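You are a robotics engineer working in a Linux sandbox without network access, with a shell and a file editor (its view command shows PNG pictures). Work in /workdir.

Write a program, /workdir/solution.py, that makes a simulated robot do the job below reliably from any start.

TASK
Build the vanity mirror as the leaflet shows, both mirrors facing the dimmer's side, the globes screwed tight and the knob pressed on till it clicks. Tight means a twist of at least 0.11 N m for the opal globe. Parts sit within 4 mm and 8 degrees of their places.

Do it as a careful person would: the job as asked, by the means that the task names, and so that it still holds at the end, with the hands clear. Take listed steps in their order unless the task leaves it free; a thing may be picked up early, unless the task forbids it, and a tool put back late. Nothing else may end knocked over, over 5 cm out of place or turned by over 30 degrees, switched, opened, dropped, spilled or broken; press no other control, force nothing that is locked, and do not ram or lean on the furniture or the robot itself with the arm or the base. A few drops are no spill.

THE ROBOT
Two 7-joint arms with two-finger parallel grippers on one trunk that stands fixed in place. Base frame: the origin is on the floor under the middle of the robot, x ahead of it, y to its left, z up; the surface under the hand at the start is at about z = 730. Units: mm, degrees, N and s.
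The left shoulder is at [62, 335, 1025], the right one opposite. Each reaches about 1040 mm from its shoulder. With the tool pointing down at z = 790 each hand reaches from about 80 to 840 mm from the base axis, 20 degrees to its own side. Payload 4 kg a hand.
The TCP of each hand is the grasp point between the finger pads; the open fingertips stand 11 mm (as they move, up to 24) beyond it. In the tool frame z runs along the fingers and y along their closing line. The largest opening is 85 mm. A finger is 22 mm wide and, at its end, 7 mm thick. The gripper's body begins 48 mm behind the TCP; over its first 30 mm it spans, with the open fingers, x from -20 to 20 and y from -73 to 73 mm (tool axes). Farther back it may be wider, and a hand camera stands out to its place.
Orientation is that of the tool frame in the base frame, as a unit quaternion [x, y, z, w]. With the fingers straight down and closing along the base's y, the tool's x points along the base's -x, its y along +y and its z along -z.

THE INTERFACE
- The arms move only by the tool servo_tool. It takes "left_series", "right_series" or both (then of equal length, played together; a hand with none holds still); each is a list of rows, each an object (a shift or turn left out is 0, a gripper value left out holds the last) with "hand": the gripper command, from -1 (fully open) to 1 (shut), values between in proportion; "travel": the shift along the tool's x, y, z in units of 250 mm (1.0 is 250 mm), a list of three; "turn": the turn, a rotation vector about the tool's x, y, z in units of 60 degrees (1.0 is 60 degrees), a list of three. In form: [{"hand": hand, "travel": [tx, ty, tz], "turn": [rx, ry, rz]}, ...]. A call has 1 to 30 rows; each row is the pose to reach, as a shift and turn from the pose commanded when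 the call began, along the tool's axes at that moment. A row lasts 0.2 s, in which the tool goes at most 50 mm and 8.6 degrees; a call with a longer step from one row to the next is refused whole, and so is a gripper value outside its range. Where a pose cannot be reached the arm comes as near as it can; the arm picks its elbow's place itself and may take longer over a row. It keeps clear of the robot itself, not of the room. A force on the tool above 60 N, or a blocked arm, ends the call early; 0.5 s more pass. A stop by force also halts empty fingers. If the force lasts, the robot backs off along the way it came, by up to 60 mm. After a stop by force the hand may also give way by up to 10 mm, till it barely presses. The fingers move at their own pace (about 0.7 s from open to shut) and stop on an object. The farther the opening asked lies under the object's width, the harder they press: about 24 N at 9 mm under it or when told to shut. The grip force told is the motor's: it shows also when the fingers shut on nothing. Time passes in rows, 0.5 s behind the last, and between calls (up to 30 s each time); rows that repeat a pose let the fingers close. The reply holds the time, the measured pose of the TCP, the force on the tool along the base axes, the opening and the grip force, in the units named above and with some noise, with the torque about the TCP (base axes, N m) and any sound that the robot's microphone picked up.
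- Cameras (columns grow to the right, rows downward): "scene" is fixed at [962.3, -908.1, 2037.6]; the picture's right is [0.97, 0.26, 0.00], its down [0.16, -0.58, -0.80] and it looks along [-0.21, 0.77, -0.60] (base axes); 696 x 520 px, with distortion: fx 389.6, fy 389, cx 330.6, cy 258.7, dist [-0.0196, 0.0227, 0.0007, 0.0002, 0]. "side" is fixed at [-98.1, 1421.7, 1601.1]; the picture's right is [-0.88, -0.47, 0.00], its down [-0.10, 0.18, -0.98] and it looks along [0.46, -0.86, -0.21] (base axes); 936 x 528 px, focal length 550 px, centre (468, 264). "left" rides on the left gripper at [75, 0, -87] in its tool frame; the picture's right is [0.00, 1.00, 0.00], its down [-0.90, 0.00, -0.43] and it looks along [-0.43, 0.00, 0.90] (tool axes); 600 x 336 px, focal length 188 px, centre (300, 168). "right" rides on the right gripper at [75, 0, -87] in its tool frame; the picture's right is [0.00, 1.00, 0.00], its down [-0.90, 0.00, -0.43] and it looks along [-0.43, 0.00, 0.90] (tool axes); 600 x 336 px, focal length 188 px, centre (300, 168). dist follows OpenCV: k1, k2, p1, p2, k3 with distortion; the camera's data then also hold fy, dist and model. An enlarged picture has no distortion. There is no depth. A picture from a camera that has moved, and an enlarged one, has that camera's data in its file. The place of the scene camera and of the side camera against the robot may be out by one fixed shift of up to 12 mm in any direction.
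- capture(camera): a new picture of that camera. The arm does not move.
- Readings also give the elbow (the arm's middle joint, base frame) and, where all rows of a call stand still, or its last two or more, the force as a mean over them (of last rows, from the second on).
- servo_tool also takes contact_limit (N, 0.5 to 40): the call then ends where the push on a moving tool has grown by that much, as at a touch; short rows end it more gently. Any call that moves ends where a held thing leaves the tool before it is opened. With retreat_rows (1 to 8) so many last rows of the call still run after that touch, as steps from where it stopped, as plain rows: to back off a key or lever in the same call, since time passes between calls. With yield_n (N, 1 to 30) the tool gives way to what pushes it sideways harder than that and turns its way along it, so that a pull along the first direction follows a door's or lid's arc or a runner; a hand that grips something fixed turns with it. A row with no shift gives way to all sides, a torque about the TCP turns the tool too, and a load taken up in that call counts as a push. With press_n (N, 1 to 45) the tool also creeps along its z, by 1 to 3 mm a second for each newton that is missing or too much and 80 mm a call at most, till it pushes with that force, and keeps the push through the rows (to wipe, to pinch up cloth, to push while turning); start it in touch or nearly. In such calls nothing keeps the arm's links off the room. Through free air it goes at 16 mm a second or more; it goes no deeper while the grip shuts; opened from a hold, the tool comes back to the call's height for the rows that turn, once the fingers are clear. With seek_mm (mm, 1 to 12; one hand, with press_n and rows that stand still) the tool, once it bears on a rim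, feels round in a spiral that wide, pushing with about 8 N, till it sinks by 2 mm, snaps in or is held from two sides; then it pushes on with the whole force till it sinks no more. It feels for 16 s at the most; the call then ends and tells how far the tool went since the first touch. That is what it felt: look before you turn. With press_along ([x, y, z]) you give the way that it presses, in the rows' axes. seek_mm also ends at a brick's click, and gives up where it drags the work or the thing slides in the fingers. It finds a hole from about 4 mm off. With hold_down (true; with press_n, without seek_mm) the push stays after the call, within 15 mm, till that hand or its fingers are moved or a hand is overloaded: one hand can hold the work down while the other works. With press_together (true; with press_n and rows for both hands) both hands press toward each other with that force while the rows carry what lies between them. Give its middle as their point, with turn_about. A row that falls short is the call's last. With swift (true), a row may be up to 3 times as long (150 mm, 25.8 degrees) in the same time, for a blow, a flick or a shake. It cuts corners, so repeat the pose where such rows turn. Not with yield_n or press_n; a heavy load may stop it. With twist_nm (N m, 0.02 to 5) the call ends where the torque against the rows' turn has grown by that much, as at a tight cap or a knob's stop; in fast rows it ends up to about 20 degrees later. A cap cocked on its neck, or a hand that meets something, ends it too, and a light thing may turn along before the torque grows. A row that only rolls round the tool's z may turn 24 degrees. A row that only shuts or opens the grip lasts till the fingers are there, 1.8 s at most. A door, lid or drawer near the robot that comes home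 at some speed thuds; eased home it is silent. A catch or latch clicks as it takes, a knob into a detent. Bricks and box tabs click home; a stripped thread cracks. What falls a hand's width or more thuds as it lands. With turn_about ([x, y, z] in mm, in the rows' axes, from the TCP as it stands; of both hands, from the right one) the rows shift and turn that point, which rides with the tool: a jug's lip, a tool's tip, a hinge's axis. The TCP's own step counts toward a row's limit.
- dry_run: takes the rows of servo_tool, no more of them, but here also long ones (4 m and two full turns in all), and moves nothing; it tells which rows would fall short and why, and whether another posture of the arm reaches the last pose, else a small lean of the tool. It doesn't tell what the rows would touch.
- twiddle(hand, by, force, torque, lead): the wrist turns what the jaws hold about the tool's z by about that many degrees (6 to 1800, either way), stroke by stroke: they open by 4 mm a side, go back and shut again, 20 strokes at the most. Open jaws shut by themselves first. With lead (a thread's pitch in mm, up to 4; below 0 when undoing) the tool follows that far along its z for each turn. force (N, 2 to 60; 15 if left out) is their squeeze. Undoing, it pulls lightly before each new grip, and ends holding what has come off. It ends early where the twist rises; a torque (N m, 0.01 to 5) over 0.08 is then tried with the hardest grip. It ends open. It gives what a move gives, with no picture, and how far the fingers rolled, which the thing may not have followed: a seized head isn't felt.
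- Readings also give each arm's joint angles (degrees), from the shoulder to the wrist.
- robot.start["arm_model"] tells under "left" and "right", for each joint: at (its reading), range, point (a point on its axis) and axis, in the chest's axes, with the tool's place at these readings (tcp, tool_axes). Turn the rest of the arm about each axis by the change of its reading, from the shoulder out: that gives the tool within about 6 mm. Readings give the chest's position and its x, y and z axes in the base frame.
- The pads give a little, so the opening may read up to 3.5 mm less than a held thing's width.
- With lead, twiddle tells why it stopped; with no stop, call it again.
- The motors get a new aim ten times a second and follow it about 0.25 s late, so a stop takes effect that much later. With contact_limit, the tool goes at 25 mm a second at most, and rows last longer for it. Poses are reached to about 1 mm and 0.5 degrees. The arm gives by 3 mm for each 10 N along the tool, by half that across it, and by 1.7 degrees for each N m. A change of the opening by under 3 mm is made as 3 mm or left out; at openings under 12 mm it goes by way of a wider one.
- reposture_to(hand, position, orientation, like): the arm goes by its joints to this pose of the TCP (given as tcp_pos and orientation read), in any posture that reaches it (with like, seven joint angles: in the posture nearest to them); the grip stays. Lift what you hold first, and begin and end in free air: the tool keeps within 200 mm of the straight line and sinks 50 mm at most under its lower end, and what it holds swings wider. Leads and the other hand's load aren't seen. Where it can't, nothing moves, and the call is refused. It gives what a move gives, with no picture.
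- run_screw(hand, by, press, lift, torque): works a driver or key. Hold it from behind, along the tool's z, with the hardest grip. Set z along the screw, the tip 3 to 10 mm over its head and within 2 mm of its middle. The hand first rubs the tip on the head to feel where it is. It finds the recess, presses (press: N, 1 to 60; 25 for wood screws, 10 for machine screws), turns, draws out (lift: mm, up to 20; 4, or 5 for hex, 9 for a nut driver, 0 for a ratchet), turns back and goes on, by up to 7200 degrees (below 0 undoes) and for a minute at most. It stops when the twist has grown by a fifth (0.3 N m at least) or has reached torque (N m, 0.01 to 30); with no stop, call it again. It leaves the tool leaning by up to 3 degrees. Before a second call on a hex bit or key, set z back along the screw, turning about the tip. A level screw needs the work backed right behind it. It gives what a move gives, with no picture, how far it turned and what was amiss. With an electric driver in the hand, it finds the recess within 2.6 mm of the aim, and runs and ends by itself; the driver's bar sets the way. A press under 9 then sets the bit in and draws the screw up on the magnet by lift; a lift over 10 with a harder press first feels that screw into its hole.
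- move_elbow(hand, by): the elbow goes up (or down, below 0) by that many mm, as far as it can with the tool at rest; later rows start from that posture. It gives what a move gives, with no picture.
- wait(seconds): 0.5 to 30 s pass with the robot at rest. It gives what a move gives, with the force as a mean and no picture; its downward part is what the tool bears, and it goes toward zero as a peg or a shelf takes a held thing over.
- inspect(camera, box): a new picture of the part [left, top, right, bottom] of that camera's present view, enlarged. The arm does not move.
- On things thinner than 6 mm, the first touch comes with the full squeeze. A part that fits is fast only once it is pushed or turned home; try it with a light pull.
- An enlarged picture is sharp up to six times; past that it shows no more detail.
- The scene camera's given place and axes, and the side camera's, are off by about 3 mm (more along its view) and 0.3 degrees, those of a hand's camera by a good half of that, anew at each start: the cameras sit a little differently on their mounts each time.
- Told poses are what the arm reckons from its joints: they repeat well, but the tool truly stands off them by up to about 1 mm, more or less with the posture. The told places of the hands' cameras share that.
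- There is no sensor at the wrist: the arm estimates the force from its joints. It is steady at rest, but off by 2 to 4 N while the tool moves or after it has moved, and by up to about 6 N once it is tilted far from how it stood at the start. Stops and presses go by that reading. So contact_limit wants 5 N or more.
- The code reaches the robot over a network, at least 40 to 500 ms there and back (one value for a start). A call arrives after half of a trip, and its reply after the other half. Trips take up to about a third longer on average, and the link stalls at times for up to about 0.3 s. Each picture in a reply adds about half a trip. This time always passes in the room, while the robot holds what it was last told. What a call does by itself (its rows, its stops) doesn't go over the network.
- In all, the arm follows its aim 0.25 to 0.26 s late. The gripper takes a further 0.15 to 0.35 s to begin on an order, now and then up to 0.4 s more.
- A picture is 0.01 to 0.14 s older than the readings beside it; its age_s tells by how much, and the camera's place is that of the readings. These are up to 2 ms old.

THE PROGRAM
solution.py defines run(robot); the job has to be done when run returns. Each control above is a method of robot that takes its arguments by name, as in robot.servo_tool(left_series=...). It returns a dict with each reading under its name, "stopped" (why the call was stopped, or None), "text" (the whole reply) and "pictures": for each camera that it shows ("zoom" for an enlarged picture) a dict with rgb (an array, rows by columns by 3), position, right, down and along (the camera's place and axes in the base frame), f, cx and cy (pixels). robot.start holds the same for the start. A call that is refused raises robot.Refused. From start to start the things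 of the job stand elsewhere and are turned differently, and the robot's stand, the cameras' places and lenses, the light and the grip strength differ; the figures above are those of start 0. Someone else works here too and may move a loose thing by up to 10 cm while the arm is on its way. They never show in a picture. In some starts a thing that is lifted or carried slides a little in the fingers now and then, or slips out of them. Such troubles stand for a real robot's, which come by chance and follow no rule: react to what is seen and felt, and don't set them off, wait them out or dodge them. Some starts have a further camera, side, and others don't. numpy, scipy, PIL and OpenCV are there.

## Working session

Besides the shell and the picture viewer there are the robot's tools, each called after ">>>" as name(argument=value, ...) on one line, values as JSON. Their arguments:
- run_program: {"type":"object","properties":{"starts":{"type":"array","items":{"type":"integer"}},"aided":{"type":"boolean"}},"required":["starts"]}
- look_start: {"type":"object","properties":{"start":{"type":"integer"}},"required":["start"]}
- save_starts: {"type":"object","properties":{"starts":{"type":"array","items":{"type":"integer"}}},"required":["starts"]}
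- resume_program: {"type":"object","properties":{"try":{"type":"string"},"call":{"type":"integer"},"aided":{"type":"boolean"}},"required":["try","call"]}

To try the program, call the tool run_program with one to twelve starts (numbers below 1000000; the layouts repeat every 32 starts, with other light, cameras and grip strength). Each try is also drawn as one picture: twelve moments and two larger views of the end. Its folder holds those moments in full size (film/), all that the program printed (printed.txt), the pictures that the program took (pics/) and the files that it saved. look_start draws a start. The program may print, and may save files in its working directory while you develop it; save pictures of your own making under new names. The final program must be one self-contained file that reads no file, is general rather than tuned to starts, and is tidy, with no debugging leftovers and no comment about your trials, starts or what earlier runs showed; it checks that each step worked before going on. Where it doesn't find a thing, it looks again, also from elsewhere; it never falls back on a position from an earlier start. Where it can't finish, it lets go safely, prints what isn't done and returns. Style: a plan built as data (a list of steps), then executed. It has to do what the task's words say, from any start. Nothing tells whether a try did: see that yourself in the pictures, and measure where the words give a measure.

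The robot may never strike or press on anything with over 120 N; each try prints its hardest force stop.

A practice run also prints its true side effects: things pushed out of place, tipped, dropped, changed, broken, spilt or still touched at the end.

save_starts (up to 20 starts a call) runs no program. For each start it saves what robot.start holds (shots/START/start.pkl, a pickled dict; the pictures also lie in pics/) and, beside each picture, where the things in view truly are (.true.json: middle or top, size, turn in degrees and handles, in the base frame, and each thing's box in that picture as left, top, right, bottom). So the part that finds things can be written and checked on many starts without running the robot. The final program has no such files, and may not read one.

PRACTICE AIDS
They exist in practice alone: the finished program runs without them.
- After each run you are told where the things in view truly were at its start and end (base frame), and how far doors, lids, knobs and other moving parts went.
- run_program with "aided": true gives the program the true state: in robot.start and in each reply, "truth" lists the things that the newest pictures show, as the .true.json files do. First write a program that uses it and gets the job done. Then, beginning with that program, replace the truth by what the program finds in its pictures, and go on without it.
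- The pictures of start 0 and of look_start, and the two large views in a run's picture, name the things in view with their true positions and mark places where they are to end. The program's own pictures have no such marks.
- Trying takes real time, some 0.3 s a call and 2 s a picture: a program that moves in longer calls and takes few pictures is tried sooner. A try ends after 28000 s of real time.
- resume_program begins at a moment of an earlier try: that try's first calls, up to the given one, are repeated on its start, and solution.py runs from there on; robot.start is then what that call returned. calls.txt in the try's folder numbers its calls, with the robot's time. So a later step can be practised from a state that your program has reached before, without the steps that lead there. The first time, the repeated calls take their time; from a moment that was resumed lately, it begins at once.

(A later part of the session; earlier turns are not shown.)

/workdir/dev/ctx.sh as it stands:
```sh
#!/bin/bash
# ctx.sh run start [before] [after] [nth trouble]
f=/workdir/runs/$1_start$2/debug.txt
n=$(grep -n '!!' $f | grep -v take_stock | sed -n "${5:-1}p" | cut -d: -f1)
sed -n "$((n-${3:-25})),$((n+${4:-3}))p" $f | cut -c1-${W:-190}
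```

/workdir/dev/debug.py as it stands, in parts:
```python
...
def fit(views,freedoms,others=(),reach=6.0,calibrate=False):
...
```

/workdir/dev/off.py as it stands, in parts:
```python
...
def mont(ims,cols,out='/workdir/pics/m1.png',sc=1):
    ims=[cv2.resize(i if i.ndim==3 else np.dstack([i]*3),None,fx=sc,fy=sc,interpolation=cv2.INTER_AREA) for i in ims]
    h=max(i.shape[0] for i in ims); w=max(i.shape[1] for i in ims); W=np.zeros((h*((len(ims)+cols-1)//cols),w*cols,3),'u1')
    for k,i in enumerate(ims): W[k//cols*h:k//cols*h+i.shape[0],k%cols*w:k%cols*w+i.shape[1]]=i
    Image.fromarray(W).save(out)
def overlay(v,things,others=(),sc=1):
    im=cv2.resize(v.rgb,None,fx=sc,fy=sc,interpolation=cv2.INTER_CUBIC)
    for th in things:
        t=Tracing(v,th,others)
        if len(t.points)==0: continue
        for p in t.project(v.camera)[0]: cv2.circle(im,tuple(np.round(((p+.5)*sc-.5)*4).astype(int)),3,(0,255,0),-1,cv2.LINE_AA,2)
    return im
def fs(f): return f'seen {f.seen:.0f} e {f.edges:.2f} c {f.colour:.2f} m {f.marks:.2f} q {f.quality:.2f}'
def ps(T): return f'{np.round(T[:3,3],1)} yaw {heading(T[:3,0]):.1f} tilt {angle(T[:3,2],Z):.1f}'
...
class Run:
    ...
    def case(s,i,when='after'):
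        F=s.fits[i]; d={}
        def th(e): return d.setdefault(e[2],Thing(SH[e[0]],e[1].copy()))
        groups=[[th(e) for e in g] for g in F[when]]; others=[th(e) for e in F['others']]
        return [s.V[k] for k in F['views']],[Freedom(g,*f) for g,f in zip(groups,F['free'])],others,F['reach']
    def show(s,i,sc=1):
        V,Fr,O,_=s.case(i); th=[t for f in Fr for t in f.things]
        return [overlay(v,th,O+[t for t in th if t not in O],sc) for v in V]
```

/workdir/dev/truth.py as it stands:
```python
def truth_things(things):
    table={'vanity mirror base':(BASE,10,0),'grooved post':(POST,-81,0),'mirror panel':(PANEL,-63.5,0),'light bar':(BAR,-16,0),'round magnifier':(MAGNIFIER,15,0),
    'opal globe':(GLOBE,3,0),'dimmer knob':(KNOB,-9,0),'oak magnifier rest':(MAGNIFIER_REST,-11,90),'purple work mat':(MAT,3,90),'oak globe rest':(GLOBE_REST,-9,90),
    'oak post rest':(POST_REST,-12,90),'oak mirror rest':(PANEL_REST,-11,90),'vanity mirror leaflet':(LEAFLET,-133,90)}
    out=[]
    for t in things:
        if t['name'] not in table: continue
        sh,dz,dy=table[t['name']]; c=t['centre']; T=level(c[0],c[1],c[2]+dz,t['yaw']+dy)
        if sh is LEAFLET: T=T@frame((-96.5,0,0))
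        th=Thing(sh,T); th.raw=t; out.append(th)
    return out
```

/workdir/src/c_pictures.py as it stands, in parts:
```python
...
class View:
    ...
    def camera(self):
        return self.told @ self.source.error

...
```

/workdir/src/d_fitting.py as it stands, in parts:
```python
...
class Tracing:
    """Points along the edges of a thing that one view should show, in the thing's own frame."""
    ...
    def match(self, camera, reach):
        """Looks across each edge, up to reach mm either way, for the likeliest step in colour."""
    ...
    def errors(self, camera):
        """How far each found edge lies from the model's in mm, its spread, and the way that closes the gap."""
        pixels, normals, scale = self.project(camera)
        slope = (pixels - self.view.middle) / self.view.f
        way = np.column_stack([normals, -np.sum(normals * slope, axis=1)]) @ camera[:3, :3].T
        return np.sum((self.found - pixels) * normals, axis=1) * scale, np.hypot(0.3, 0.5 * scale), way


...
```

>>> run_program(starts=[64,67,68,69,72,73,75,78], aided=true)

```text
start 64: the program ran to its end; ended at 1230 s after 569 calls; force stops 0; side effects: none; picture: runs/029_start64/film.png
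truly, at the start (base frame, mm): vanity mirror base middle [510.0, 30.0, 756.0], turned 5.0 degrees; grooved post middle [411.0, 336.0, 822.0], turned -91.0 degrees; grooved post middle [410.0, 266.0, 822.0], turned 179.0 degrees; mirror panel middle [566.0, 349.0, 804.0], turned -91.0 degrees; light bar middle [684.0, -278.0, 751.0], turned 54.0 degrees; round magnifier middle [338.0, -305.0, 777.0], turned 100.0 degrees; opal globe middle [444.0, -284.0, 750.0], turned -165.0 degrees; opal globe middle [346.0, -89.0, 750.0], turned -143.0 degrees; opal globe middle [332.0, -172.0, 750.0], turned 169.0 degrees; opal globe middle [412.0, -360.0, 750.0], turned -67.0 degrees; dimmer knob middle [441.0, -105.0, 745.0], turned 76.0 degrees; purple work mat middle [492.0, 70.0, 733.0], turned -91.0 degrees; oak post rest middle [410.0, 301.0, 748.0], turned -91.0 degrees; oak mirror rest middle [566.0, 349.0, 747.0], turned -91.0 degrees; oak magnifier rest middle [403.0, -248.0, 747.0], turned -91.0 degrees; oak globe rest middle [513.0, -220.0, 745.0], turned -91.0 degrees
truly, at the end (base frame, mm): vanity mirror base middle [511.0, 30.0, 756.0], turned 5.0 degrees; grooved post middle [409.0, 43.0, 825.0], turned 5.0 degrees; grooved post middle [608.0, 61.0, 825.0], turned -175.0 degrees; mirror panel middle [509.0, 52.0, 829.0], turned 5.0 degrees; light bar middle [508.0, 52.0, 910.0], turned 5.0 degrees; round magnifier middle [459.0, -4.0, 791.0], turned 5.0 degrees; opal globe middle [613.0, 62.0, 941.0], turned 31.0 degrees; opal globe middle [473.0, 49.0, 941.0], turned 51.0 degrees; opal globe middle [404.0, 42.0, 941.0], turned -125.0 degrees; opal globe middle [543.0, 55.0, 941.0], turned -76.0 degrees; dimmer knob middle [568.0, 5.0, 775.0], turned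 -54.0 degrees
The vanity mirror is built.
real 832 cpu 100 views 238 rss 397

start 67: the program ran to its end; ended at 1512 s after 689 calls; force stops 0; side effects: none; picture: runs/029_start67/film.png
truly, at the start (base frame, mm): vanity mirror base middle [575.0, 36.0, 756.0], turned 164.0 degrees; grooved post middle [514.0, 328.0, 822.0], turned -90.0 degrees; grooved post middle [514.0, 258.0, 822.0], turned 180.0 degrees; mirror panel middle [669.0, 343.0, 804.0], turned -90.0 degrees; light bar middle [697.0, -353.0, 752.0], turned -80.0 degrees; round magnifier middle [497.0, -139.0, 777.0], turned 33.0 degrees; opal globe middle [441.0, -284.0, 750.0], turned 136.0 degrees; opal globe middle [571.0, -185.0, 750.0], turned -132.0 degrees; opal globe middle [749.0, -145.0, 750.0], turned -53.0 degrees; opal globe middle [683.0, -105.0, 750.0], turned 138.0 degrees; dimmer knob middle [421.0, -126.0, 743.0], turned -114.0 degrees; oak magnifier rest middle [514.0, -257.0, 747.0], turned -90.0 degrees; oak globe rest middle [624.0, -227.0, 745.0], turned -90.0 degrees; purple work mat middle [599.0, 63.0, 733.0], turned -90.0 degrees; oak post rest middle [514.0, 293.0, 748.0], turned -90.0 degrees
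truly, at the end (base frame, mm): vanity mirror base middle [575.0, 37.0, 756.0], turned 164.0 degrees; grooved post middle [666.0, -12.0, 825.0], turned 164.0 degrees; grooved post middle [473.0, 42.0, 825.0], turned -15.0 degrees; mirror panel middle [570.0, 15.0, 829.0], turned 165.0 degrees; light bar middle [570.0, 15.0, 910.0], turned -15.0 degrees; round magnifier middle [637.0, 50.0, 791.0], turned 163.0 degrees; opal globe middle [604.0, 6.0, 941.0], turned -114.0 degrees; opal globe middle [469.0, 43.0, 941.0], turned -133.0 degrees; opal globe middle [671.0, -13.0, 941.0], turned -63.0 degrees; opal globe middle [536.0, 24.0, 941.0], turned -79.0 degrees; dimmer knob middle [530.0, 80.0, 775.0], turned -43.0 degrees
stand the magnifier in the base: the magnifier has slid too far in the fingers
The vanity mirror is built.
real 1009 cpu 122 views 264 rss 398

start 68: the program ran to its end; ended at 1844 s after 1208 calls; force stops 0; side effects: none; picture: runs/029_start68/film.png
truly, at the start (base frame, mm): vanity mirror base middle [343.0, -33.0, 756.0], turned -120.0 degrees; grooved post middle [313.0, 234.0, 822.0], turned -92.0 degrees; grooved post middle [310.0, 164.0, 822.0], turned 178.0 degrees; mirror panel middle [468.0, 243.0, 804.0], turned -92.0 degrees; light bar middle [518.0, -218.0, 752.0], turned 87.0 degrees; round magnifier middle [290.0, -466.0, 777.0], turned -166.0 degrees; opal globe middle [276.0, -279.0, 750.0], turned 161.0 degrees; opal globe middle [344.0, -223.0, 750.0], turned -113.0 degrees; opal globe middle [483.0, -420.0, 750.0], turned -177.0 degrees; opal globe middle [608.0, -283.0, 744.0], turned -45.0 degrees; dimmer knob middle [224.0, -199.0, 745.0], turned 60.0 degrees; purple work mat middle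 [388.0, -34.0, 733.0], turned -92.0 degrees; oak post rest middle [311.0, 199.0, 748.0], turned -92.0 degrees; oak mirror rest middle [468.0, 243.0, 747.0], turned -92.0 degrees; vanity mirror leaflet middle [690.0, -20.0, 863.0], turned -90.0 degrees; oak globe rest middle [403.0, -325.0, 745.0], turned -92.0 degrees
truly, at the end (base frame, mm): vanity mirror base middle [343.0, -34.0, 756.0], turned -120.0 degrees; grooved post middle [311.0, -131.0, 825.0], turned 60.0 degrees; grooved post middle [412.0, 41.0, 825.0], turned -120.0 degrees; mirror panel middle [362.0, -44.0, 829.0], turned -120.0 degrees; light bar middle [362.0, -44.0, 910.0], turned -120.0 degrees; round magnifier middle [345.0, 29.0, 791.0], turned -121.0 degrees; opal globe middle [344.0, -75.0, 941.0], turned -68.0 degrees; opal globe middle [309.0, -135.0, 941.0], turned -68.0 degrees; opal globe middle [379.0, -14.0, 941.0], turned -52.0 degrees; opal globe middle [415.0, 46.0, 941.0], turned -113.0 degrees; dimmer knob middle [289.0, -66.0, 775.0], turned -76.0 degrees; oak magnifier rest middle [291.0, -351.0, 747.0], turned -92.0 degrees
slide the mirror panel between the posts: the mirror panel has slid too far in the fingers
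slide the mirror panel between the posts: the mirror panel has slid too far in the fingers
slide the mirror panel between the posts: the mirror panel has slid too far in the fingers
lay the light bar on the posts: the right hand did not get through: stopped in row 6 (right hand): the held thing left the tool; the commanded pose is now the measured one
set globe 3 in its socket: the globe is not seen at its place
The vanity mirror is built.
real 1382 cpu 219 views 608 rss 584

start 69: the program ran to its end; ended at 1317 s after 706 calls; force stops 0; side effects: none; picture: runs/029_start69/film.png
truly, at the start (base frame, mm): vanity mirror base middle [621.0, 181.0, 756.0], turned -21.0 degrees; grooved post middle [510.0, 395.0, 822.0], turned -90.0 degrees; grooved post middle [510.0, 325.0, 822.0], turned 180.0 degrees; mirror panel middle [665.0, 410.0, 804.0], turned -90.0 degrees; light bar middle [757.0, -210.0, 752.0], turned -57.0 degrees; round magnifier middle [414.0, 0.0, 771.0], turned -22.0 degrees; opal globe middle [724.0, 20.0, 750.0], turned -110.0 degrees; opal globe middle [481.0, 39.0, 750.0], turned 80.0 degrees; opal globe middle [440.0, -47.0, 750.0], turned 102.0 degrees; opal globe middle [527.0, -122.0, 750.0], turned -87.0 degrees; dimmer knob middle [719.0, -47.0, 745.0], turned 36.0 degrees; oak post rest middle [510.0, 360.0, 748.0], turned -90.0 degrees; oak mirror rest middle [665.0, 410.0, 747.0], turned -90.0 degrees; purple work mat middle [595.0, 130.0, 733.0], turned -90.0 degrees; oak magnifier rest middle [510.0, -190.0, 747.0], turned -90.0 degrees; oak globe rest middle [620.0, -160.0, 745.0], turned -90.0 degrees
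truly, at the end (base frame, mm): vanity mirror base middle [621.0, 181.0, 756.0], turned -21.0 degrees; grooved post middle [722.0, 166.0, 825.0], turned 159.0 degrees; grooved post middle [535.0, 237.0, 825.0], turned -21.0 degrees; mirror panel middle [629.0, 202.0, 829.0], turned -21.0 degrees; light bar middle [628.0, 202.0, 910.0], turned -21.0 degrees; round magnifier middle [559.0, 173.0, 791.0], turned -21.0 degrees; opal globe middle [726.0, 165.0, 941.0], turned -100.0 degrees; opal globe middle [661.0, 189.0, 941.0], turned -74.0 degrees; opal globe middle [529.0, 239.0, 941.0], turned -177.0 degrees; opal globe middle [595.0, 214.0, 941.0], turned -85.0 degrees; dimmer knob middle [662.0, 134.0, 775.0], turned 90.0 degrees
The vanity mirror is built.
real 893 cpu 100 views 275 rss 399

start 72: the program ran to its end; ended at 1326 s after 593 calls; force stops 0; side effects: none; picture: runs/029_start72/film.png
truly, at the start (base frame, mm): vanity mirror base middle [428.0, 103.0, 756.0], turned -174.0 degrees; grooved post middle [358.0, 355.0, 822.0], turned -89.0 degrees; grooved post middle [359.0, 285.0, 822.0], turned -179.0 degrees; mirror panel middle [513.0, 372.0, 804.0], turned -89.0 degrees; light bar middle [571.0, -197.0, 752.0], turned -89.0 degrees; round magnifier middle [676.0, -220.0, 737.0], turned -72.0 degrees; opal globe middle [360.0, -87.0, 750.0], turned -152.0 degrees; opal globe middle [354.0, -18.0, 750.0], turned 54.0 degrees; opal globe middle [587.0, -27.0, 750.0], turned 4.0 degrees; opal globe middle [432.0, -325.0, 750.0], turned 95.0 degrees; dimmer knob middle [424.0, -135.0, 745.0], turned -69.0 degrees; oak globe rest middle [476.0, -198.0, 745.0], turned -89.0 degrees; oak magnifier rest middle [367.0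, -230.0, 747.0], turned -89.0 degrees; purple work mat middle [447.0, 91.0, 733.0], turned -89.0 degrees; oak post rest middle [358.0, 320.0, 748.0], turned -89.0 degrees; vanity mirror leaflet middle [740.0, 65.0, 863.0], turned -90.0 degrees
truly, at the end (base frame, mm): vanity mirror base middle [428.0, 103.0, 756.0], turned -174.0 degrees; grooved post middle [530.0, 92.0, 825.0], turned -174.0 degrees; grooved post middle [331.0, 71.0, 825.0], turned 6.0 degrees; mirror panel middle [431.0, 82.0, 829.0], turned -174.0 degrees; light bar middle [431.0, 82.0, 910.0], turned 6.0 degrees; round magnifier middle [480.0, 139.0, 791.0], turned -174.0 degrees; opal globe middle [535.0, 94.0, 941.0], turned 105.0 degrees; opal globe middle [466.0, 86.0, 941.0], turned -103.0 degrees; opal globe middle [396.0, 78.0, 941.0], turned -59.0 degrees; opal globe middle [327.0, 71.0, 941.0], turned -98.0 degrees; dimmer knob middle [370.0, 127.0, 775.0], turned 42.0 degrees; oak post rest middle [358.0, 320.0, 748.0], turned -89.0 degrees
The vanity mirror is built.
real 891 cpu 101 views 247 rss 399

start 73: the program ran to its end; ended at 1459 s after 609 calls; force stops 0; side effects: none; picture: runs/029_start73/film.png
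truly, at the start (base frame, mm): vanity mirror base middle [558.0, 56.0, 756.0], turned -91.0 degrees; grooved post middle [453.0, 324.0, 822.0], turned -91.0 degrees; grooved post middle [452.0, 254.0, 822.0], turned 179.0 degrees; mirror panel middle [609.0, 336.0, 804.0], turned -91.0 degrees; light bar middle [705.0, -270.0, 752.0], turned 41.0 degrees; round magnifier middle [366.0, -47.0, 777.0], turned -17.0 degrees; opal globe middle [649.0, -77.0, 750.0], turned -132.0 degrees; opal globe middle [518.0, -188.0, 750.0], turned -58.0 degrees; opal globe middle [467.0, -362.0, 750.0], turned 17.0 degrees; opal globe middle [646.0, -129.0, 750.0], turned 47.0 degrees; dimmer knob middle [363.0, -108.0, 745.0], turned -166.0 degrees; oak magnifier rest middle [442.0, -261.0, 747.0], turned -91.0 degrees; oak globe rest middle [553.0, -233.0, 745.0], turned -91.0 degrees; purple work mat middle [533.0, 57.0, 733.0], turned -91.0 degrees; oak post rest middle [453.0, 289.0, 748.0], turned -91.0 degrees; oak mirror rest middle [609.0, 336.0, 747.0], turned -91.0 degrees
truly, at the end (base frame, mm): vanity mirror base middle [559.0, 57.0, 756.0], turned -91.0 degrees; grooved post middle [582.0, 156.0, 825.0], turned -91.0 degrees; grooved post middle [578.0, -44.0, 825.0], turned 89.0 degrees; mirror panel middle [580.0, 56.0, 829.0], turned -91.0 degrees; light bar middle [580.0, 56.0, 910.0], turned -91.0 degrees; round magnifier middle [530.0, 112.0, 791.0], turned -92.0 degrees; opal globe middle [580.0, 21.0, 941.0], turned -46.0 degrees; opal globe middle [578.0, -48.0, 941.0], turned -128.0 degrees; opal globe middle [583.0, 161.0, 941.0], turned -105.0 degrees; opal globe middle [581.0, 91.0, 941.0], turned -107.0 degrees; dimmer knob middle [527.0,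 2.0, 775.0], turned -62.0 degrees
stand the second post in the base: the left hand did not get through: stopped in row 6 (left hand): the held thing left the tool; the commanded pose is now the measured one
The vanity mirror is built.
real 950 cpu 119 views 249 rss 399

start 75: the program ran to its end; ended at 1248 s after 575 calls; force stops 0; side effects: none; picture: runs/029_start75/film.png
truly, at the start (base frame, mm): vanity mirror base middle [471.0, 85.0, 756.0], turned 82.0 degrees; grooved post middle [463.0, 334.0, 822.0], turned -91.0 degrees; grooved post middle [462.0, 264.0, 822.0], turned 179.0 degrees; mirror panel middle [619.0, 345.0, 804.0], turned -91.0 degrees; light bar middle [655.0, -226.0, 752.0], turned -91.0 degrees; round magnifier middle [371.0, -217.0, 777.0], turned -116.0 degrees; opal globe middle [725.0, -255.0, 744.0], turned -164.0 degrees; opal globe middle [385.0, -301.0, 750.0], turned 48.0 degrees; opal globe middle [689.0, -46.0, 750.0], turned 6.0 degrees; opal globe middle [512.0, -246.0, 750.0], turned 98.0 degrees; dimmer knob middle [369.0, -133.0, 745.0], turned 31.0 degrees; oak post rest middle [463.0, 299.0, 748.0], turned -91.0 degrees; purple work mat middle [542.0, 67.0, 733.0], turned -91.0 degrees; oak mirror rest middle [619.0, 345.0, 747.0], turned -91.0 degrees; oak magnifier rest middle [449.0, -251.0, 747.0], turned -91.0 degrees; oak globe rest middle [560.0, -223.0, 745.0], turned -91.0 degrees
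truly, at the end (base frame, mm): vanity mirror base middle [471.0, 85.0, 756.0], turned 82.0 degrees; grooved post middle [463.0, 187.0, 825.0], turned -98.0 degrees; grooved post middle [436.0, -11.0, 825.0], turned 82.0 degrees; mirror panel middle [450.0, 88.0, 829.0], turned 83.0 degrees; light bar middle [450.0, 88.0, 910.0], turned -97.0 degrees; round magnifier middle [493.0, 26.0, 791.0], turned 83.0 degrees; opal globe middle [445.0, 53.0, 941.0], turned 131.0 degrees; opal globe middle [454.0, 123.0, 941.0], turned 56.0 degrees; opal globe middle [436.0, -16.0, 941.0], turned 91.0 degrees; opal globe middle [463.0, 192.0, 941.0], turned -179.0 degrees; dimmer knob middle [508.0, 135.0, 775.0], turned -173.0 degrees
The vanity mirror is built.
real 825 cpu 100 views 232 rss 398

start 78: the program ran to its end; ended at 2389 s after 1323 calls; force stops 0; side effects: none; picture: runs/029_start78/film.png
truly, at the start (base frame, mm): vanity mirror base middle [472.0, 120.0, 756.0], turned 173.0 degrees; grooved post middle [405.0, 332.0, 822.0], turned -90.0 degrees; grooved post middle [405.0, 262.0, 822.0], turned 180.0 degrees; mirror panel middle [561.0, 346.0, 804.0], turned -90.0 degrees; light bar middle [608.0, -332.0, 752.0], turned 98.0 degrees; round magnifier middle [450.0, -228.0, 777.0], turned 143.0 degrees; opal globe middle [394.0, -333.0, 750.0], turned -118.0 degrees; opal globe middle [497.0, -45.0, 750.0], turned -63.0 degrees; opal globe middle [375.0, -89.0, 750.0], turned -171.0 degrees; opal globe middle [419.0, -427.0, 744.0], turned -146.0 degrees; dimmer knob middle [359.0, -160.0, 745.0], turned -148.0 degrees; purple work mat middle [489.0, 66.0, 733.0], turned -90.0 degrees; vanity mirror leaflet middle [792.0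, 53.0, 863.0], turned -92.0 degrees; oak post rest middle [405.0, 297.0, 748.0], turned -90.0 degrees; oak magnifier rest middle [401.0, -253.0, 747.0], turned -90.0 degrees; oak globe rest middle [511.0, -224.0, 745.0], turned -90.0 degrees
truly, at the end (base frame, mm): vanity mirror base middle [472.0, 120.0, 756.0], turned 173.0 degrees; grooved post middle [370.0, 110.0, 825.0], turned -7.0 degrees; grooved post middle [568.0, 87.0, 825.0], turned 173.0 degrees; mirror panel middle [468.0, 99.0, 829.0], turned 173.0 degrees; light bar middle [468.0, 99.0, 910.0], turned 174.0 degrees; round magnifier middle [529.0, 144.0, 791.0], turned 173.0 degrees; opal globe middle [434.0, 103.0, 941.0], turned 64.0 degrees; opal globe middle [573.0, 87.0, 941.0], turned -92.0 degrees; opal globe middle [503.0, 95.0, 941.0], turned 46.0 degrees; opal globe middle [364.0, 110.0, 941.0], turned 97.0 degrees; dimmer knob middle [421.0, 157.0, 775.0], turned 89.0 degrees
stand the second post in the base: the post got no nearer to its place
stand the second post in the base: the post got no nearer to its place
stand the second post in the base: the post got no nearer to its place
The vanity mirror is built.
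real 1565 cpu 200 views 580 rss 565
```

```bash
cd /workdir; grep -n "plan post\|!!\|check_seat" runs/029_start78/debug.txt | head -40 | cut -c1-150; n=$(grep -n "plan post" runs/029_start78/debug.txt | sed -n 3p | cut -d: -f1); sed -n "$((n-32)),$((n))p" runs/029_start78/debug.txt | cut -c1-150
```

```text
125:166   plan post [405. 263. 822.] cost 13.0 cpu 0.0 left direct lean 0 tilt 0
126:166   plan post [406. 331. 821.] cost 13.0 cpu 0.0 left direct lean 0 tilt 0
132:179   plan post [405. 263. 822.] cost 13.0 cpu 0.0 left direct lean 0 tilt 0
155:235 check_seat (call 118) post 
167:244   plan post [405. 332. 810.] cost inf cpu 1.0
168:244   plan post [405. 332. 810.] cost inf cpu 1.0
201:303   plan post [405. 332. 810.] cost inf cpu 1.0
202:303   plan post [405. 332. 810.] cost inf cpu 1.0
236:360   plan post [405. 332. 810.] cost inf cpu 1.0
237:360   plan post [405. 332. 810.] cost inf cpu 0.9
270:416   plan post [405. 332. 810.] cost inf cpu 0.9
271:416   plan post [405. 332. 810.] cost inf cpu 0.9
304:473   plan post [405. 332. 810.] cost inf cpu 1.0
305:473   plan post [405. 332. 810.] cost inf cpu 1.0
339:532   plan post [405. 332. 810.] cost inf cpu 1.0
340:532   plan post [405. 332. 810.] cost inf cpu 0.9
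368:583 !! build_in: Trouble the post got no nearer to its place
378:591   plan post [405. 332. 810.] cost inf cpu 0.9
379:591   plan post [405. 332. 810.] cost inf cpu 0.9
414:650   plan post [405. 332. 810.] cost inf cpu 1.0
415:650   plan post [405. 332. 810.] cost inf cpu 1.0
448:707   plan post [405. 332. 810.] cost inf cpu 1.0
449:707   plan post [405. 332. 810.] cost inf cpu 1.0
483:766   plan post [405. 332. 810.] cost inf cpu 1.0
484:766   plan post [405. 332. 810.] cost inf cpu 1.0
517:824   plan post [405. 332. 810.] cost inf cpu 1.0
518:824   plan post [405. 332. 810.] cost inf cpu 1.0
551:881   plan post [405. 332. 810.] cost inf cpu 1.0
552:881   plan post [405. 332. 810.] cost inf cpu 1.0
580:932 !! build_in: Trouble the post got no nearer to its place
590:940   plan post [405. 332. 810.] cost inf cpu 1.0
591:940   plan post [405. 332. 810.] cost inf cpu 1.1
624:999   plan post [405. 332. 810.] cost inf cpu 1.0
625:999   plan post [405. 332. 810.] cost inf cpu 1.0
658:1057   plan post [405. 332. 810.] cost inf cpu 1.0
659:1057   plan post [405. 332. 810.] cost inf cpu 1.0
692:1115   plan post [405. 332. 810.] cost inf cpu 1.0
693:1115   plan post [405. 332. 810.] cost inf cpu 1.0
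726:1172   plan post [405. 332. 810.] cost inf cpu 1.0
727:1172   plan post [405. 332. 810.] cost inf cpu 1.0
91     best#260+1 v5+3 knob s632 e0.35 m0.50 q0.27 387.9,-324.8,739.8 y-0.0 t1.2 mv 5.7/1.2 T 28.8,-164.6,3.8 y-148 t0
91     best#261+1 v7+3 knob s577 e0.28 m0.50 q0.19 451.4,-237.6,736.3 y-0.0 t0.2 mv 1.7/0.2 T 92.4,-77.6,0.3 y-148 t0
91     find ['post', 'globe', 'magnifier', 'knob'] [('globe', '491.6,-45.1,753.0 y169.8 t69.4', np.float64(1.64), 'T 2.1,-1.1,0.2 y-63 t71'), ('globe'
91 calibrate (call 50)
166     best#262+2 v18+8 base s8839 e0.94 m0.78 q0.90 471.9,121.0,765.5 y173.4 t0.0 mv 2.0/0.0 T -0.1,1.0,0.0 y173 t0
166     fit#264 v18+23 base s19074 e0.93 m0.78 q0.89 471.9,121.0,765.9 y173.4 t0.0 mv 0.1/0.0 T -0.1,1.0,0.4 y173 t0
166     fit#264 v18+23 globe rest s7440 e0.95 m0.87 q0.90 511.4,-223.5,736.5 y-0.4 t0.0 mv 2.7/0.0 T 0.4,0.5,0.5 y-90 t0
166     fit#264 v18+23 magnifier rest s2115 e0.96 m0.91 q0.87 401.1,-252.8,736.7 y-0.5 t0.0 mv 2.4/0.0 
166     fit#264 v18+23 post rest s4939 e0.95 m0.50 q0.82 405.2,297.6,736.3 y-0.4 t0.0 mv 1.0/0.0 T 0.2,0.6,0.8 y-90 t0
166     fit#265 v3+15 mat s12829 e0.96 m0.50 q0.95 488.6,66.5,734.6 y-0.4 t0.0 mv 2.8/0.4 T -0.4,0.5,-1.4 y-90 t0
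166     fit#266 v3+15 light bar s8253 e0.88 m0.80 q0.82 607.7,-331.5,736.2 y97.8 t0.1 mv 2.4/0.3 T -0.3,0.6,0.2 y98 t0
166     fit#267 v3+15 leaflet s4369 e0.92 m0.50 q0.90 695.8,57.4,734.4 y-2.5 t0.0 mv 1.9/0.0 T 0.2,0.2,3.9 y-92 t0
166     fit#268 v3+15 mirror panel s4794 e0.96 m0.95 q0.93 560.9,346.1,740.3 y-90.4 t0.1 mv 3.5/1.7 T -0.2,0.0,-0.2 y-90 t0
166     fit#269 v3+15 panel rest s1902 e0.94 m0.50 q0.78 560.5,346.1,736.1 y-0.4 t0.0 mv 3.7/0.3 T -0.5,0.1,0.1 y-90 t0
166     fit#270 v3+15 globe s1607 e0.91 m0.87 q0.89 489.8,-43.9,753.5 y169.1 t69.6 mv 2.2/0.6 T 0.3,0.0,0.7 y-63 t71
166     fit#271 v3+15 globe s764 e0.89 m0.83 q0.86 412.6,-430.9,748.2 y-140.7 t69.2 mv 4.9/0.9 T -0.4,0.6,1.3 y-146 t71
166     fit#272 v3+15 globe s840 e0.89 m0.86 q0.86 390.3,-326.0,753.4 y116.6 t70.5 mv 2.2/0.7 T -0.1,0.3,0.7 y-118 t71
166     fit#273 v3+15 globe s1461 e0.90 m0.78 q0.88 377.7,-81.5,753.3 y71.7 t70.4 mv 2.0/0.9 T 0.0,0.5,0.7 y-171 t71
166     fit#274 v3+15 post s2277 e0.83 m0.77 q0.77 404.6,262.6,741.4 y-179.9 t0.1 mv 3.0/1.6 T -0.5,0.6,0.4 y180 t0
166     fit#275 v3+15 post s1693 e0.84 m0.80 q0.76 405.6,330.8,739.5 y-90.3 t0.2 mv 0.9/0.4 T 0.6,-0.8,-1.5 y-90 t0
166     fit#276 v3+15 knob s1412 e0.86 m0.50 q0.82 359.2,-159.6,735.9 y1.3 t1.7 mv 1.8/0.9 T -0.0,0.6,-0.1 y-148 t0
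166     fit#277 v3+15 magnifier s1757 e0.84 m0.77 q0.75 450.6,-228.1,791.6 y143.8 t0.5 mv 1.8/0.7 T 0.7,0.1,-0.4 y143 t0
166 build_in (call 76) post  
166 locate_base (call 76)
166     fit#278 v26+2 base s2483 e0.88 m0.78 q0.84 471.7,121.3,766.0 y173.4 t0.0 mv 0.4/0.0 T -0.3,1.3,0.5 y173 t0
166   plan post [405. 263. 822.] cost 13.0 cpu 0.0 left direct lean 0 tilt 0
166   plan post [406. 331. 821.] cost 13.0 cpu 0.0 left direct lean 0 tilt 0
166 examine (call 78) post
166 close_views (call 78) post
179     best#279+3 v28+2 post s510 e0.86 m0.87 q0.72 405.0,263.6,740.8 y179.6 t0.2 mv 1.3/0.5 T -0.0,1.4,-0.2 y180 t0
179     best#282+8 v28+2 post s510 e0.86 m0.86 q0.72 405.0,263.7,740.8 y179.6 t0.2 mv 0.0/0.0 T -0.0,1.4,-0.2 y180 t0
179     best#290+16 v28+2 post s511 e0.86 m0.87 q0.72 405.1,263.3,741.0 y179.7 t0.0 mv 0.9/0.3 T 0.0,1.3,-0.0 y180 t0
179   plan post [405. 263. 822.] cost 13.0 cpu 0.0 left direct lean 0 tilt 0
```

```bash
cd /workdir; W=150 dev/ctx.sh 029 68 34 0 | grep -v "best#"
```

```text
376     fit#765 v153+3 mirror panel s1024 e0.92 m0.50 q0.88 362.0,-50.3,885.9 y-120.2 t3.9 mv 1.7/0.0 T 2.3,3.4,-1.7 y-120 t4
376     fit#765 v153+3 base s3030 e0.85 m0.82 q0.72 344.3,-34.8,766.2 y-120.4 t0.3 mv 0.3/0.3 T 1.4,-1.8,0.7 y-120 t0
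380 sight (call 306) left 
380     fit#771 v156+3 mirror panel s1056 e0.91 m0.50 q0.87 359.9,-53.1,906.7 y-120.1 t3.9 mv 0.9/0.0 T 2.1,3.7,-1.9 y-120 t4
380     fit#771 v156+3 base s3094 e0.85 m0.77 q0.71 344.7,-35.1,766.1 y-120.1 t0.1 mv 0.4/0.4 T 1.7,-2.1,0.6 y-120 t0
383 sight (call 311) left 
383     fit#777 v159+3 mirror panel s1082 e0.90 m0.50 q0.86 362.8,-47.7,902.1 y-120.1 t1.1 mv 0.8/0.1 T 2.3,3.4,-2.4 y-120 t1
383     fit#777 v159+3 base s3040 e0.83 m0.78 q0.70 344.8,-34.9,766.1 y-120.1 t0.1 mv 0.3/0.1 T 1.8,-1.9,0.6 y-120 t0
383 lower (call 314) left  
386 sight (call 316) left 
386     fit#812 v162+3 mirror panel s1055 e0.92 m0.50 q0.88 360.3,-55.6,892.8 y-120.2 t6.9 mv 1.8/0.1 T 2.8,4.1,-2.1 y-120 t7
386     fit#812 v162+3 base s2876 e0.83 m0.84 q0.70 344.2,-35.5,766.2 y-120.3 t0.1 mv 0.9/0.2 T 1.2,-2.5,0.7 y-120 t0
389 sight (call 320) left 
389     fit#818 v165+3 mirror panel s1059 e0.91 m0.50 q0.86 359.8,-55.9,905.2 y-120.2 t6.6 mv 1.3/0.0 T 3.1,3.6,-1.7 y-120 t7
389     fit#818 v165+3 base s2907 e0.84 m0.82 q0.71 344.6,-35.4,766.2 y-120.1 t0.0 mv 0.5/0.2 T 1.6,-2.4,0.7 y-120 t0
392 sight (call 325) left 
392     fit#824 v168+3 mirror panel s1063 e0.92 m0.50 q0.88 363.1,-48.0,902.4 y-120.1 t0.8 mv 1.2/0.0 T 2.3,3.9,-2.1 y-120 t1
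392     fit#824 v168+3 base s2857 e0.86 m0.79 q0.72 344.6,-35.3,766.2 y-120.1 t0.1 mv 0.2/0.1 T 1.6,-2.3,0.7 y-120 t0
392 lower (call 328) left  
395 sight (call 330) left 
395     fit#859 v171+3 mirror panel s1048 e0.89 m0.50 q0.86 359.3,-55.4,892.6 y-120.0 t7.1 mv 3.0/0.0 T 2.0,3.6,-1.4 y-120 t7
395     fit#859 v171+3 base s2818 e0.84 m0.82 q0.71 344.0,-35.4,766.1 y-120.4 t0.3 mv 0.6/0.5 T 1.1,-2.4,0.6 y-120 t0
399 sight (call 334) left 
399     fit#865 v174+3 mirror panel s1054 e0.92 m0.50 q0.88 358.8,-56.1,905.8 y-120.2 t6.9 mv 0.9/0.0 T 2.5,3.6,-2.2 y-120 t7
399     fit#865 v174+3 base s2742 e0.87 m0.82 q0.74 344.5,-35.5,766.1 y-120.1 t0.1 mv 0.5/0.4 T 1.5,-2.5,0.6 y-120 t0
399 !! put_down: Trouble the mirror panel has slid too far in the fingers
```

```bash
cd /workdir; sed -n 160,200p runs/029_start78/debug.txt | cut -c1-140 | grep -v "fit#" | head -24; echo; grep -n "calibrate" -A6 runs/029_start68/debug.txt | cut -c1-140; n=$(grep -n "plan mirror" runs/029_start68/debug.txt | sed -n 1p | cut -d: -f1); sed -n "$((n-5)),$((n+22))p" runs/029_start68/debug.txt | cut -c1-150
```

```text
235 locate_base (call 120)
235 examine (call 122) post
235 close_views (call 122) post
244     best#342+3 v48+2 post s690 e0.88 m0.85 q0.82 404.3,332.7,740.5 y-91.5 t0.3 mv 2.4/1.2 T -0.4,0.4,-0.6 y-90 t0
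244     best#345+8 v48+2 post s645 e0.79 m0.84 q0.75 394.9,337.4,741.4 y-91.3 t4.5 mv 10.6/4.2 T -4.5,2.5,0.1 y-90 t0
244     best#353+16 v48+2 post s559 e0.84 m0.93 q0.77 404.8,332.2,890.9 y-91.5 t180.0 mv 149.9/180.0 T -0.2,0.3,-12.1 y-90 t0
244   plan post [405. 332. 810.] cost inf cpu 1.0
244   plan post [405. 332. 810.] cost inf cpu 1.0
244 examine (call 127) mirror panel
244 close_views (call 127) mirror panel
257     best#369+3 v50+2 mirror panel s1516 e0.96 m0.89 q0.94 560.5,345.7,740.9 y-90.4 t0.1 mv 0.8/0.1 T -0.6,-0.3,0.4 y-90 t0
257     best#372+2 v50+2 mirror panel s1516 e0.96 m0.89 q0.94 560.5,345.7,740.9 y-90.4 t0.1 mv 0.0/0.0 T -0.6,-0.3,0.4 y-90 t0
257     best#374+4 v50+2 mirror panel s1516 e0.96 m0.89 q0.94 560.5,345.7,740.9 y-90.4 t0.1 mv 0.5/0.1 T -0.6,-0.2,0.4 y-90 t0
257 pick_up (call 132) mirror panel 
270 put_down (call 140) left 
278 sight (call 143) left 
278     best#380+5 v54+3 mirror panel s1020 e0.93 m0.50 q0.91 560.5,346.4,792.8 y89.6 t0.1 mv 0.9/0.1 T -0.4,0.4,-0.7 y90 t0
282 sight (call 148) left 
282     best#386+5 v57+3 mirror panel s1015 e0.93 m0.50 q0.90 560.5,346.2,765.5 y89.6 t0.2 mv 0.2/0.1 T -0.3,0.2,-1.0 y90 t0
282 lower (call 151) left  
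287 sight (call 153) left 
287     best#392+5 v60+3 mirror panel s930 e0.92 m0.50 q0.89 560.6,346.1,752.9 y89.6 t0.1 mv 0.4/0.1 T -0.2,0.1,-0.6 y90 t0
290 sight (call 157) left 
290     best#398+5 v63+3 mirror panel s897 e0.92 m0.50 q0.90 561.1,345.9,740.7 y89.6 t0.2 mv 2.0/0.2 T 0.3,0.0,0.2 y90 t0

101:83 calibrate (call 53)
102-149     best#270+2 v18+8 base s7735 e0.84 m0.65 q0.79 343.6,-32.5,766.4 y-120.2 t0.0 mv 0.5/0.0 T 0.6,0.5,0.9 y-120 t0
103-149     fit#272 v18+23 base s17028 e0.94 m0.75 q0.91 344.2,-31.5,766.0 y-120.3 t0.0 mv 1.1/0.0 T 1.2,1.5,0.5 y-120 t0
104-149     fit#272 v18+23 globe rest s8478 e0.93 m0.81 q0.91 403.7,-323.9,736.5 y177.9 t0.0 mv 1.0/0.1 T 0.7,1.1,0.5 y-92 t0
105-149     fit#272 v18+23 magnifier rest s1362 e0.96 m0.80 q0.93 292.7,-350.0,736.5 y-2.0 t0.0 mv 1.0/0.1 
106-149     fit#272 v18+23 post rest s3847 e0.95 m0.50 q0.84 312.2,199.7,736.5 y-2.0 t0.0 mv 1.2/0.0 T 1.2,0.7,1.0 y-92 t0
107-149     fit#273 v3+15 mat s58233 e0.92 m0.50 q0.90 388.5,-32.9,735.1 y-2.0 t0.0 mv 1.3/0.0 T 0.5,1.1,-0.9 y-92 t0
250 examine (call 162) mirror panel
250 close_views (call 162) mirror panel
258     best#413+3 v68+2 mirror panel s1324 e0.95 m0.91 q0.89 471.2,242.8,741.1 y-92.1 t0.3 mv 3.3/0.2 T 3.0,-0.3,0.6 y-92 t0
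258     best#416+2 v68+2 mirror panel s1324 e0.95 m0.91 q0.89 471.2,242.8,741.1 y-92.1 t0.3 mv 0.0/0.0 T 3.0,-0.3,0.6 y-92 t0
258     best#418+4 v68+2 mirror panel s1325 e0.94 m0.91 q0.89 471.1,242.7,741.0 y-92.1 t0.1 mv 3.0/0.1 T 3.0,-0.3,0.5 y-92 t0
258   plan mirror panel [471. 243. 805.] cost 0.0 cpu 0.0 left direct lean 0 tilt 0
258 pick_up (call 167) mirror panel 
270     fit#422 v70+1 mirror panel s373 e0.98 m0.50 q0.98 468.9,242.8,741.0 y-92.1 t0.1 mv 2.2/0.0 T 0.7,-0.2,0.5 y-92 t0
274     fit#423 v71+1 mirror panel s286 e0.91 m0.50 q0.87 468.4,242.9,741.0 y-92.1 t0.1 mv 0.4/0.0 T 0.3,-0.1,0.5 y-92 t0
277 put_down (call 177) left 
282 sight (call 179) left 
282     best#424+5 v72+3 mirror panel s1060 e0.89 m0.50 q0.83 364.6,-42.7,929.2 y-120.3 t0.4 mv 2.7/0.4 T 0.4,0.9,-0.3 y-120 t0
282     fit#429 v72+3 mirror panel s1043 e0.90 m0.50 q0.84 365.6,-40.5,927.9 y-120.3 t0.3 mv 2.7/0.1 T 1.4,3.2,-1.6 y-120 t0
282     fit#429 v72+3 base s3725 e0.80 m0.75 q0.70 344.5,-33.6,766.1 y-120.1 t0.1 mv 0.7/0.1 T 1.6,-0.6,0.6 y-120 t0
285 sight (call 184) left 
285     best#430+5 v75+3 mirror panel s1061 e0.91 m0.50 q0.87 364.0,-44.9,902.8 y-120.3 t0.2 mv 1.0/0.2 T 2.1,3.4,-1.7 y-120 t0
285     fit#435 v75+3 mirror panel s1061 e0.91 m0.50 q0.87 363.7,-45.0,902.4 y-120.3 t0.2 mv 0.5/0.0 T 1.8,3.3,-2.1 y-120 t0
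285     fit#435 v75+3 base s3703 e0.81 m0.72 q0.72 344.6,-33.7,766.0 y-120.1 t0.0 mv 0.1/0.0 T 1.6,-0.7,0.5 y-120 t0
285 lower (call 187) left  
288 sight (call 189) left 
288     best#436+5 v78+3 mirror panel s1035 e0.92 m0.50 q0.88 363.3,-46.3,891.7 y-120.3 t0.9 mv 0.9/0.3 T 2.7,2.6,-0.8 y-120 t1
288     fit#441 v78+3 mirror panel s1038 e0.93 m0.50 q0.89 362.9,-46.3,891.2 y-120.3 t0.9 mv 0.6/0.1 T 2.4,2.6,-1.3 y-120 t1
288     fit#441 v78+3 base s3750 e0.85 m0.71 q0.74 344.4,-33.7,766.0 y-120.2 t0.1 mv 0.3/0.1 T 1.4,-0.7,0.5 y-120 t0
291   call 193 servo_tool {'contact_limit': 6.0} stop: stopped in row 6 (left hand): the force on the tool changed by as much as w heard: None pos [36
291 sight (call 193) left 
291     best#442+5 v81+3 mirror panel s1023 e0.93 m0.50 q0.88 360.8,-50.9,884.7 y-120.2 t5.2 mv 8.9/4.9 T 1.7,2.1,-1.1 y-120 t5
291     best#447+29 v81+3 mirror panel s1025 e0.93 m0.50 q0.88 360.7,-50.5,884.8 y-120.2 t5.2 mv 0.5/0.0 T 1.7,2.4,-0.9 y-120 t5
291     fit#476 v81+3 mirror panel s1020 e0.93 m0.50 q0.89 361.0,-49.9,884.1 y-120.2 t5.2 mv 1.0/0.0 T 2.0,3.0,-1.7 y-120 t5
```

```bash
cd /workdir; export PYTHONPATH=$PYTHONPATH:/workdir/dev; cat > /tmp/t7.py <<'E'
from off import *
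R=Run('029_start68'); ims=R.show(435,1)
V,Fr,O,_=R.case(435)
for v in V:
    print(v.source.name,v.rgb.shape,round(v.f),np.round(v.camera[:3,3]))
    for f in Fr:
        t=Tracing(v,f.things[0],O); 
        if len(t.points)>3:
            t.match(v.camera,4); e=t.errors(v.camera)[0]; ax=np.abs(t.along).argmax(1)
            for a in range(3):
                for sg in (1,-1):
                    m=(ax==a)&(t.strength>.3)&(sg*((t.points-f.things[0].shape.centre)[:,0 if a else 2])>0)
                    if m.sum()>3 and f is Fr[0]: print('   ',f.things[0].shape.name,'along','xyz'[a],sg,m.sum(),'err %.2f +- %.2f'%(np.median(e[m]),e[m].std()))
mont(ims,2,sc=1)
E
python /tmp/t7.py
```

```text
left (336, 600, 3) 194 [ 397.   16. 1112.]
    mirror panel along x 1 68 err 0.05 +- 0.28
right (336, 600, 3) 747 [ 257. -637. 1178.]
    mirror panel along x 1 22 err 2.14 +- 0.57
    mirror panel along x -1 22 err -2.05 +- 0.24
    mirror panel along y 1 4 err 0.46 +- 0.64
    mirror panel along z 1 87 err 1.32 +- 0.34
    mirror panel along z -1 32 err -1.37 +- 0.34
left (336, 600, 3) 294 [ 397.   16. 1112.]
    mirror panel along x 1 72 err 0.07 +- 0.28
```

View /workdir/pics/m1.png

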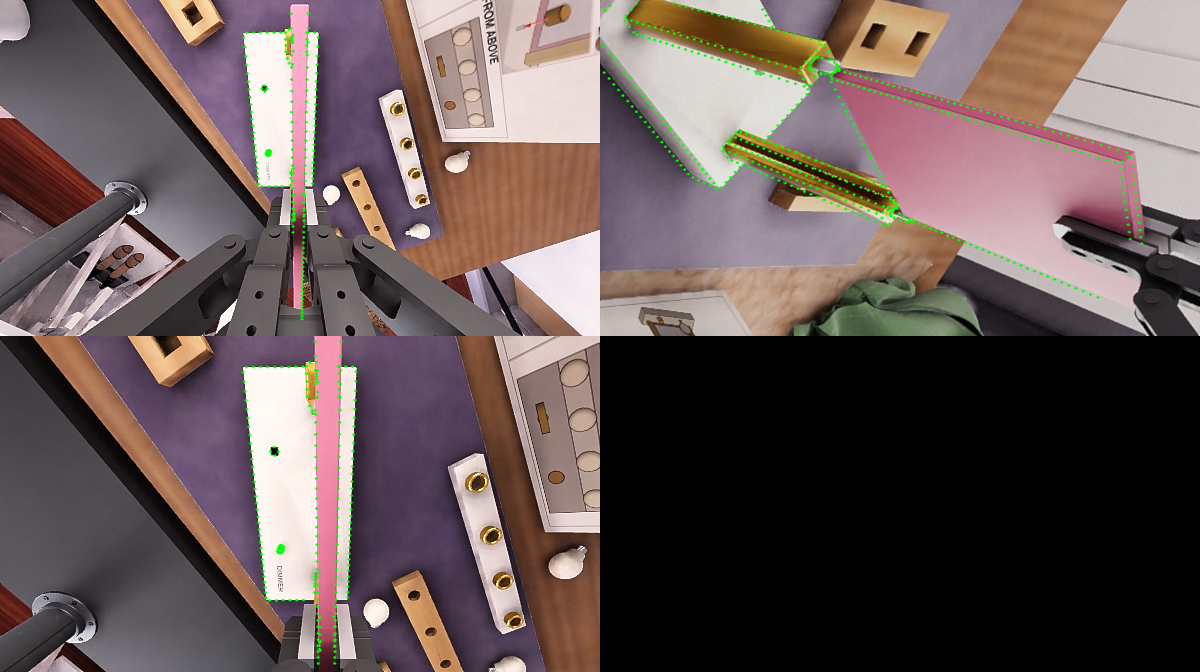

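```bash
cd /workdir; export PYTHONPATH=$PYTHONPATH:/workdir/dev; cat > /tmp/t8.py <<'E'
from off import *
R=Run('029_start78'); ims=[]
for i in list(range(342,349))+[353,354,357]:
    V,Fr,O,reach=R.case(i,'before'); t=Fr[0].things[0]; b=ps(t.pose); r=fit(V,Fr,O,reach)[0]; print(i,b,'->',ps(t.pose),fs(r))
    if i in(344,345): ims+=[overlay(v,[t],O,1) for v in V]
mont(ims,2)
E
python /tmp/t8.py
```

```text
342 [405.6 330.8 739.5] yaw -90.3 tilt 0.2 -> [404.3 332.7 740.5] yaw -91.5 tilt 0.3 seen 690 e 0.88 c 0.81 m 0.85 q 0.82
343 [405.7 330.9 739.5] yaw -75.3 tilt 0.2 -> [394.9 337.4 741.3] yaw -91.2 tilt 4.5 seen 645 e 0.80 c 0.87 m 0.84 q 0.75
344 [405.6 330.8 739.5] yaw -105.3 tilt 0.2 -> [394.9 337.4 741.3] yaw -91.4 tilt 4.5 seen 645 e 0.80 c 0.87 m 0.84 q 0.75
345 [404.3 332.7 740.5] yaw -91.5 tilt 0.3 -> [394.9 337.4 741.4] yaw -91.3 tilt 4.5 seen 645 e 0.79 c 0.87 m 0.84 q 0.75
346 [404.3 332.7 740.5] yaw -1.5 tilt 0.3 -> [406.4 331.1 739.4] yaw -8.2 tilt 1.1 seen 610 e 0.61 c 0.78 m 0.22 q 0.55
347 [404.3 332.7 740.5] yaw 88.5 tilt 0.3 -> [394.8 337.7 740.5] yaw 89.6 tilt 4.4 seen 473 e 0.74 c 0.86 m 0.47 q 0.70
348 [404.3 332.7 740.5] yaw 178.5 tilt 0.3 -> [401.9 334.1 740.2] yaw 178.0 tilt 1.3 seen 488 e 0.76 c 0.85 m 0.38 q 0.72
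353 [405.6 331.2 741. ] yaw -90.3 tilt 0.0 -> [404.9 332.2 740.9] yaw -91.3 tilt 0.0 seen 692 e 0.86 c 0.80 m 0.86 q 0.79
354 [405.6 331.2 741. ] yaw -0.3 tilt 0.0 -> [404.8 332.2 740.9] yaw -2.8 tilt 0.0 seen 690 e 0.69 c 0.81 m 0.21 q 0.64
357 [405.6 331.2 891. ] yaw 89.7 tilt 180.0 -> [404.9 332.1 890.9] yaw 87.9 tilt 180.0 seen 417 e 0.84 c 0.80 m 0.50 q 0.77
```

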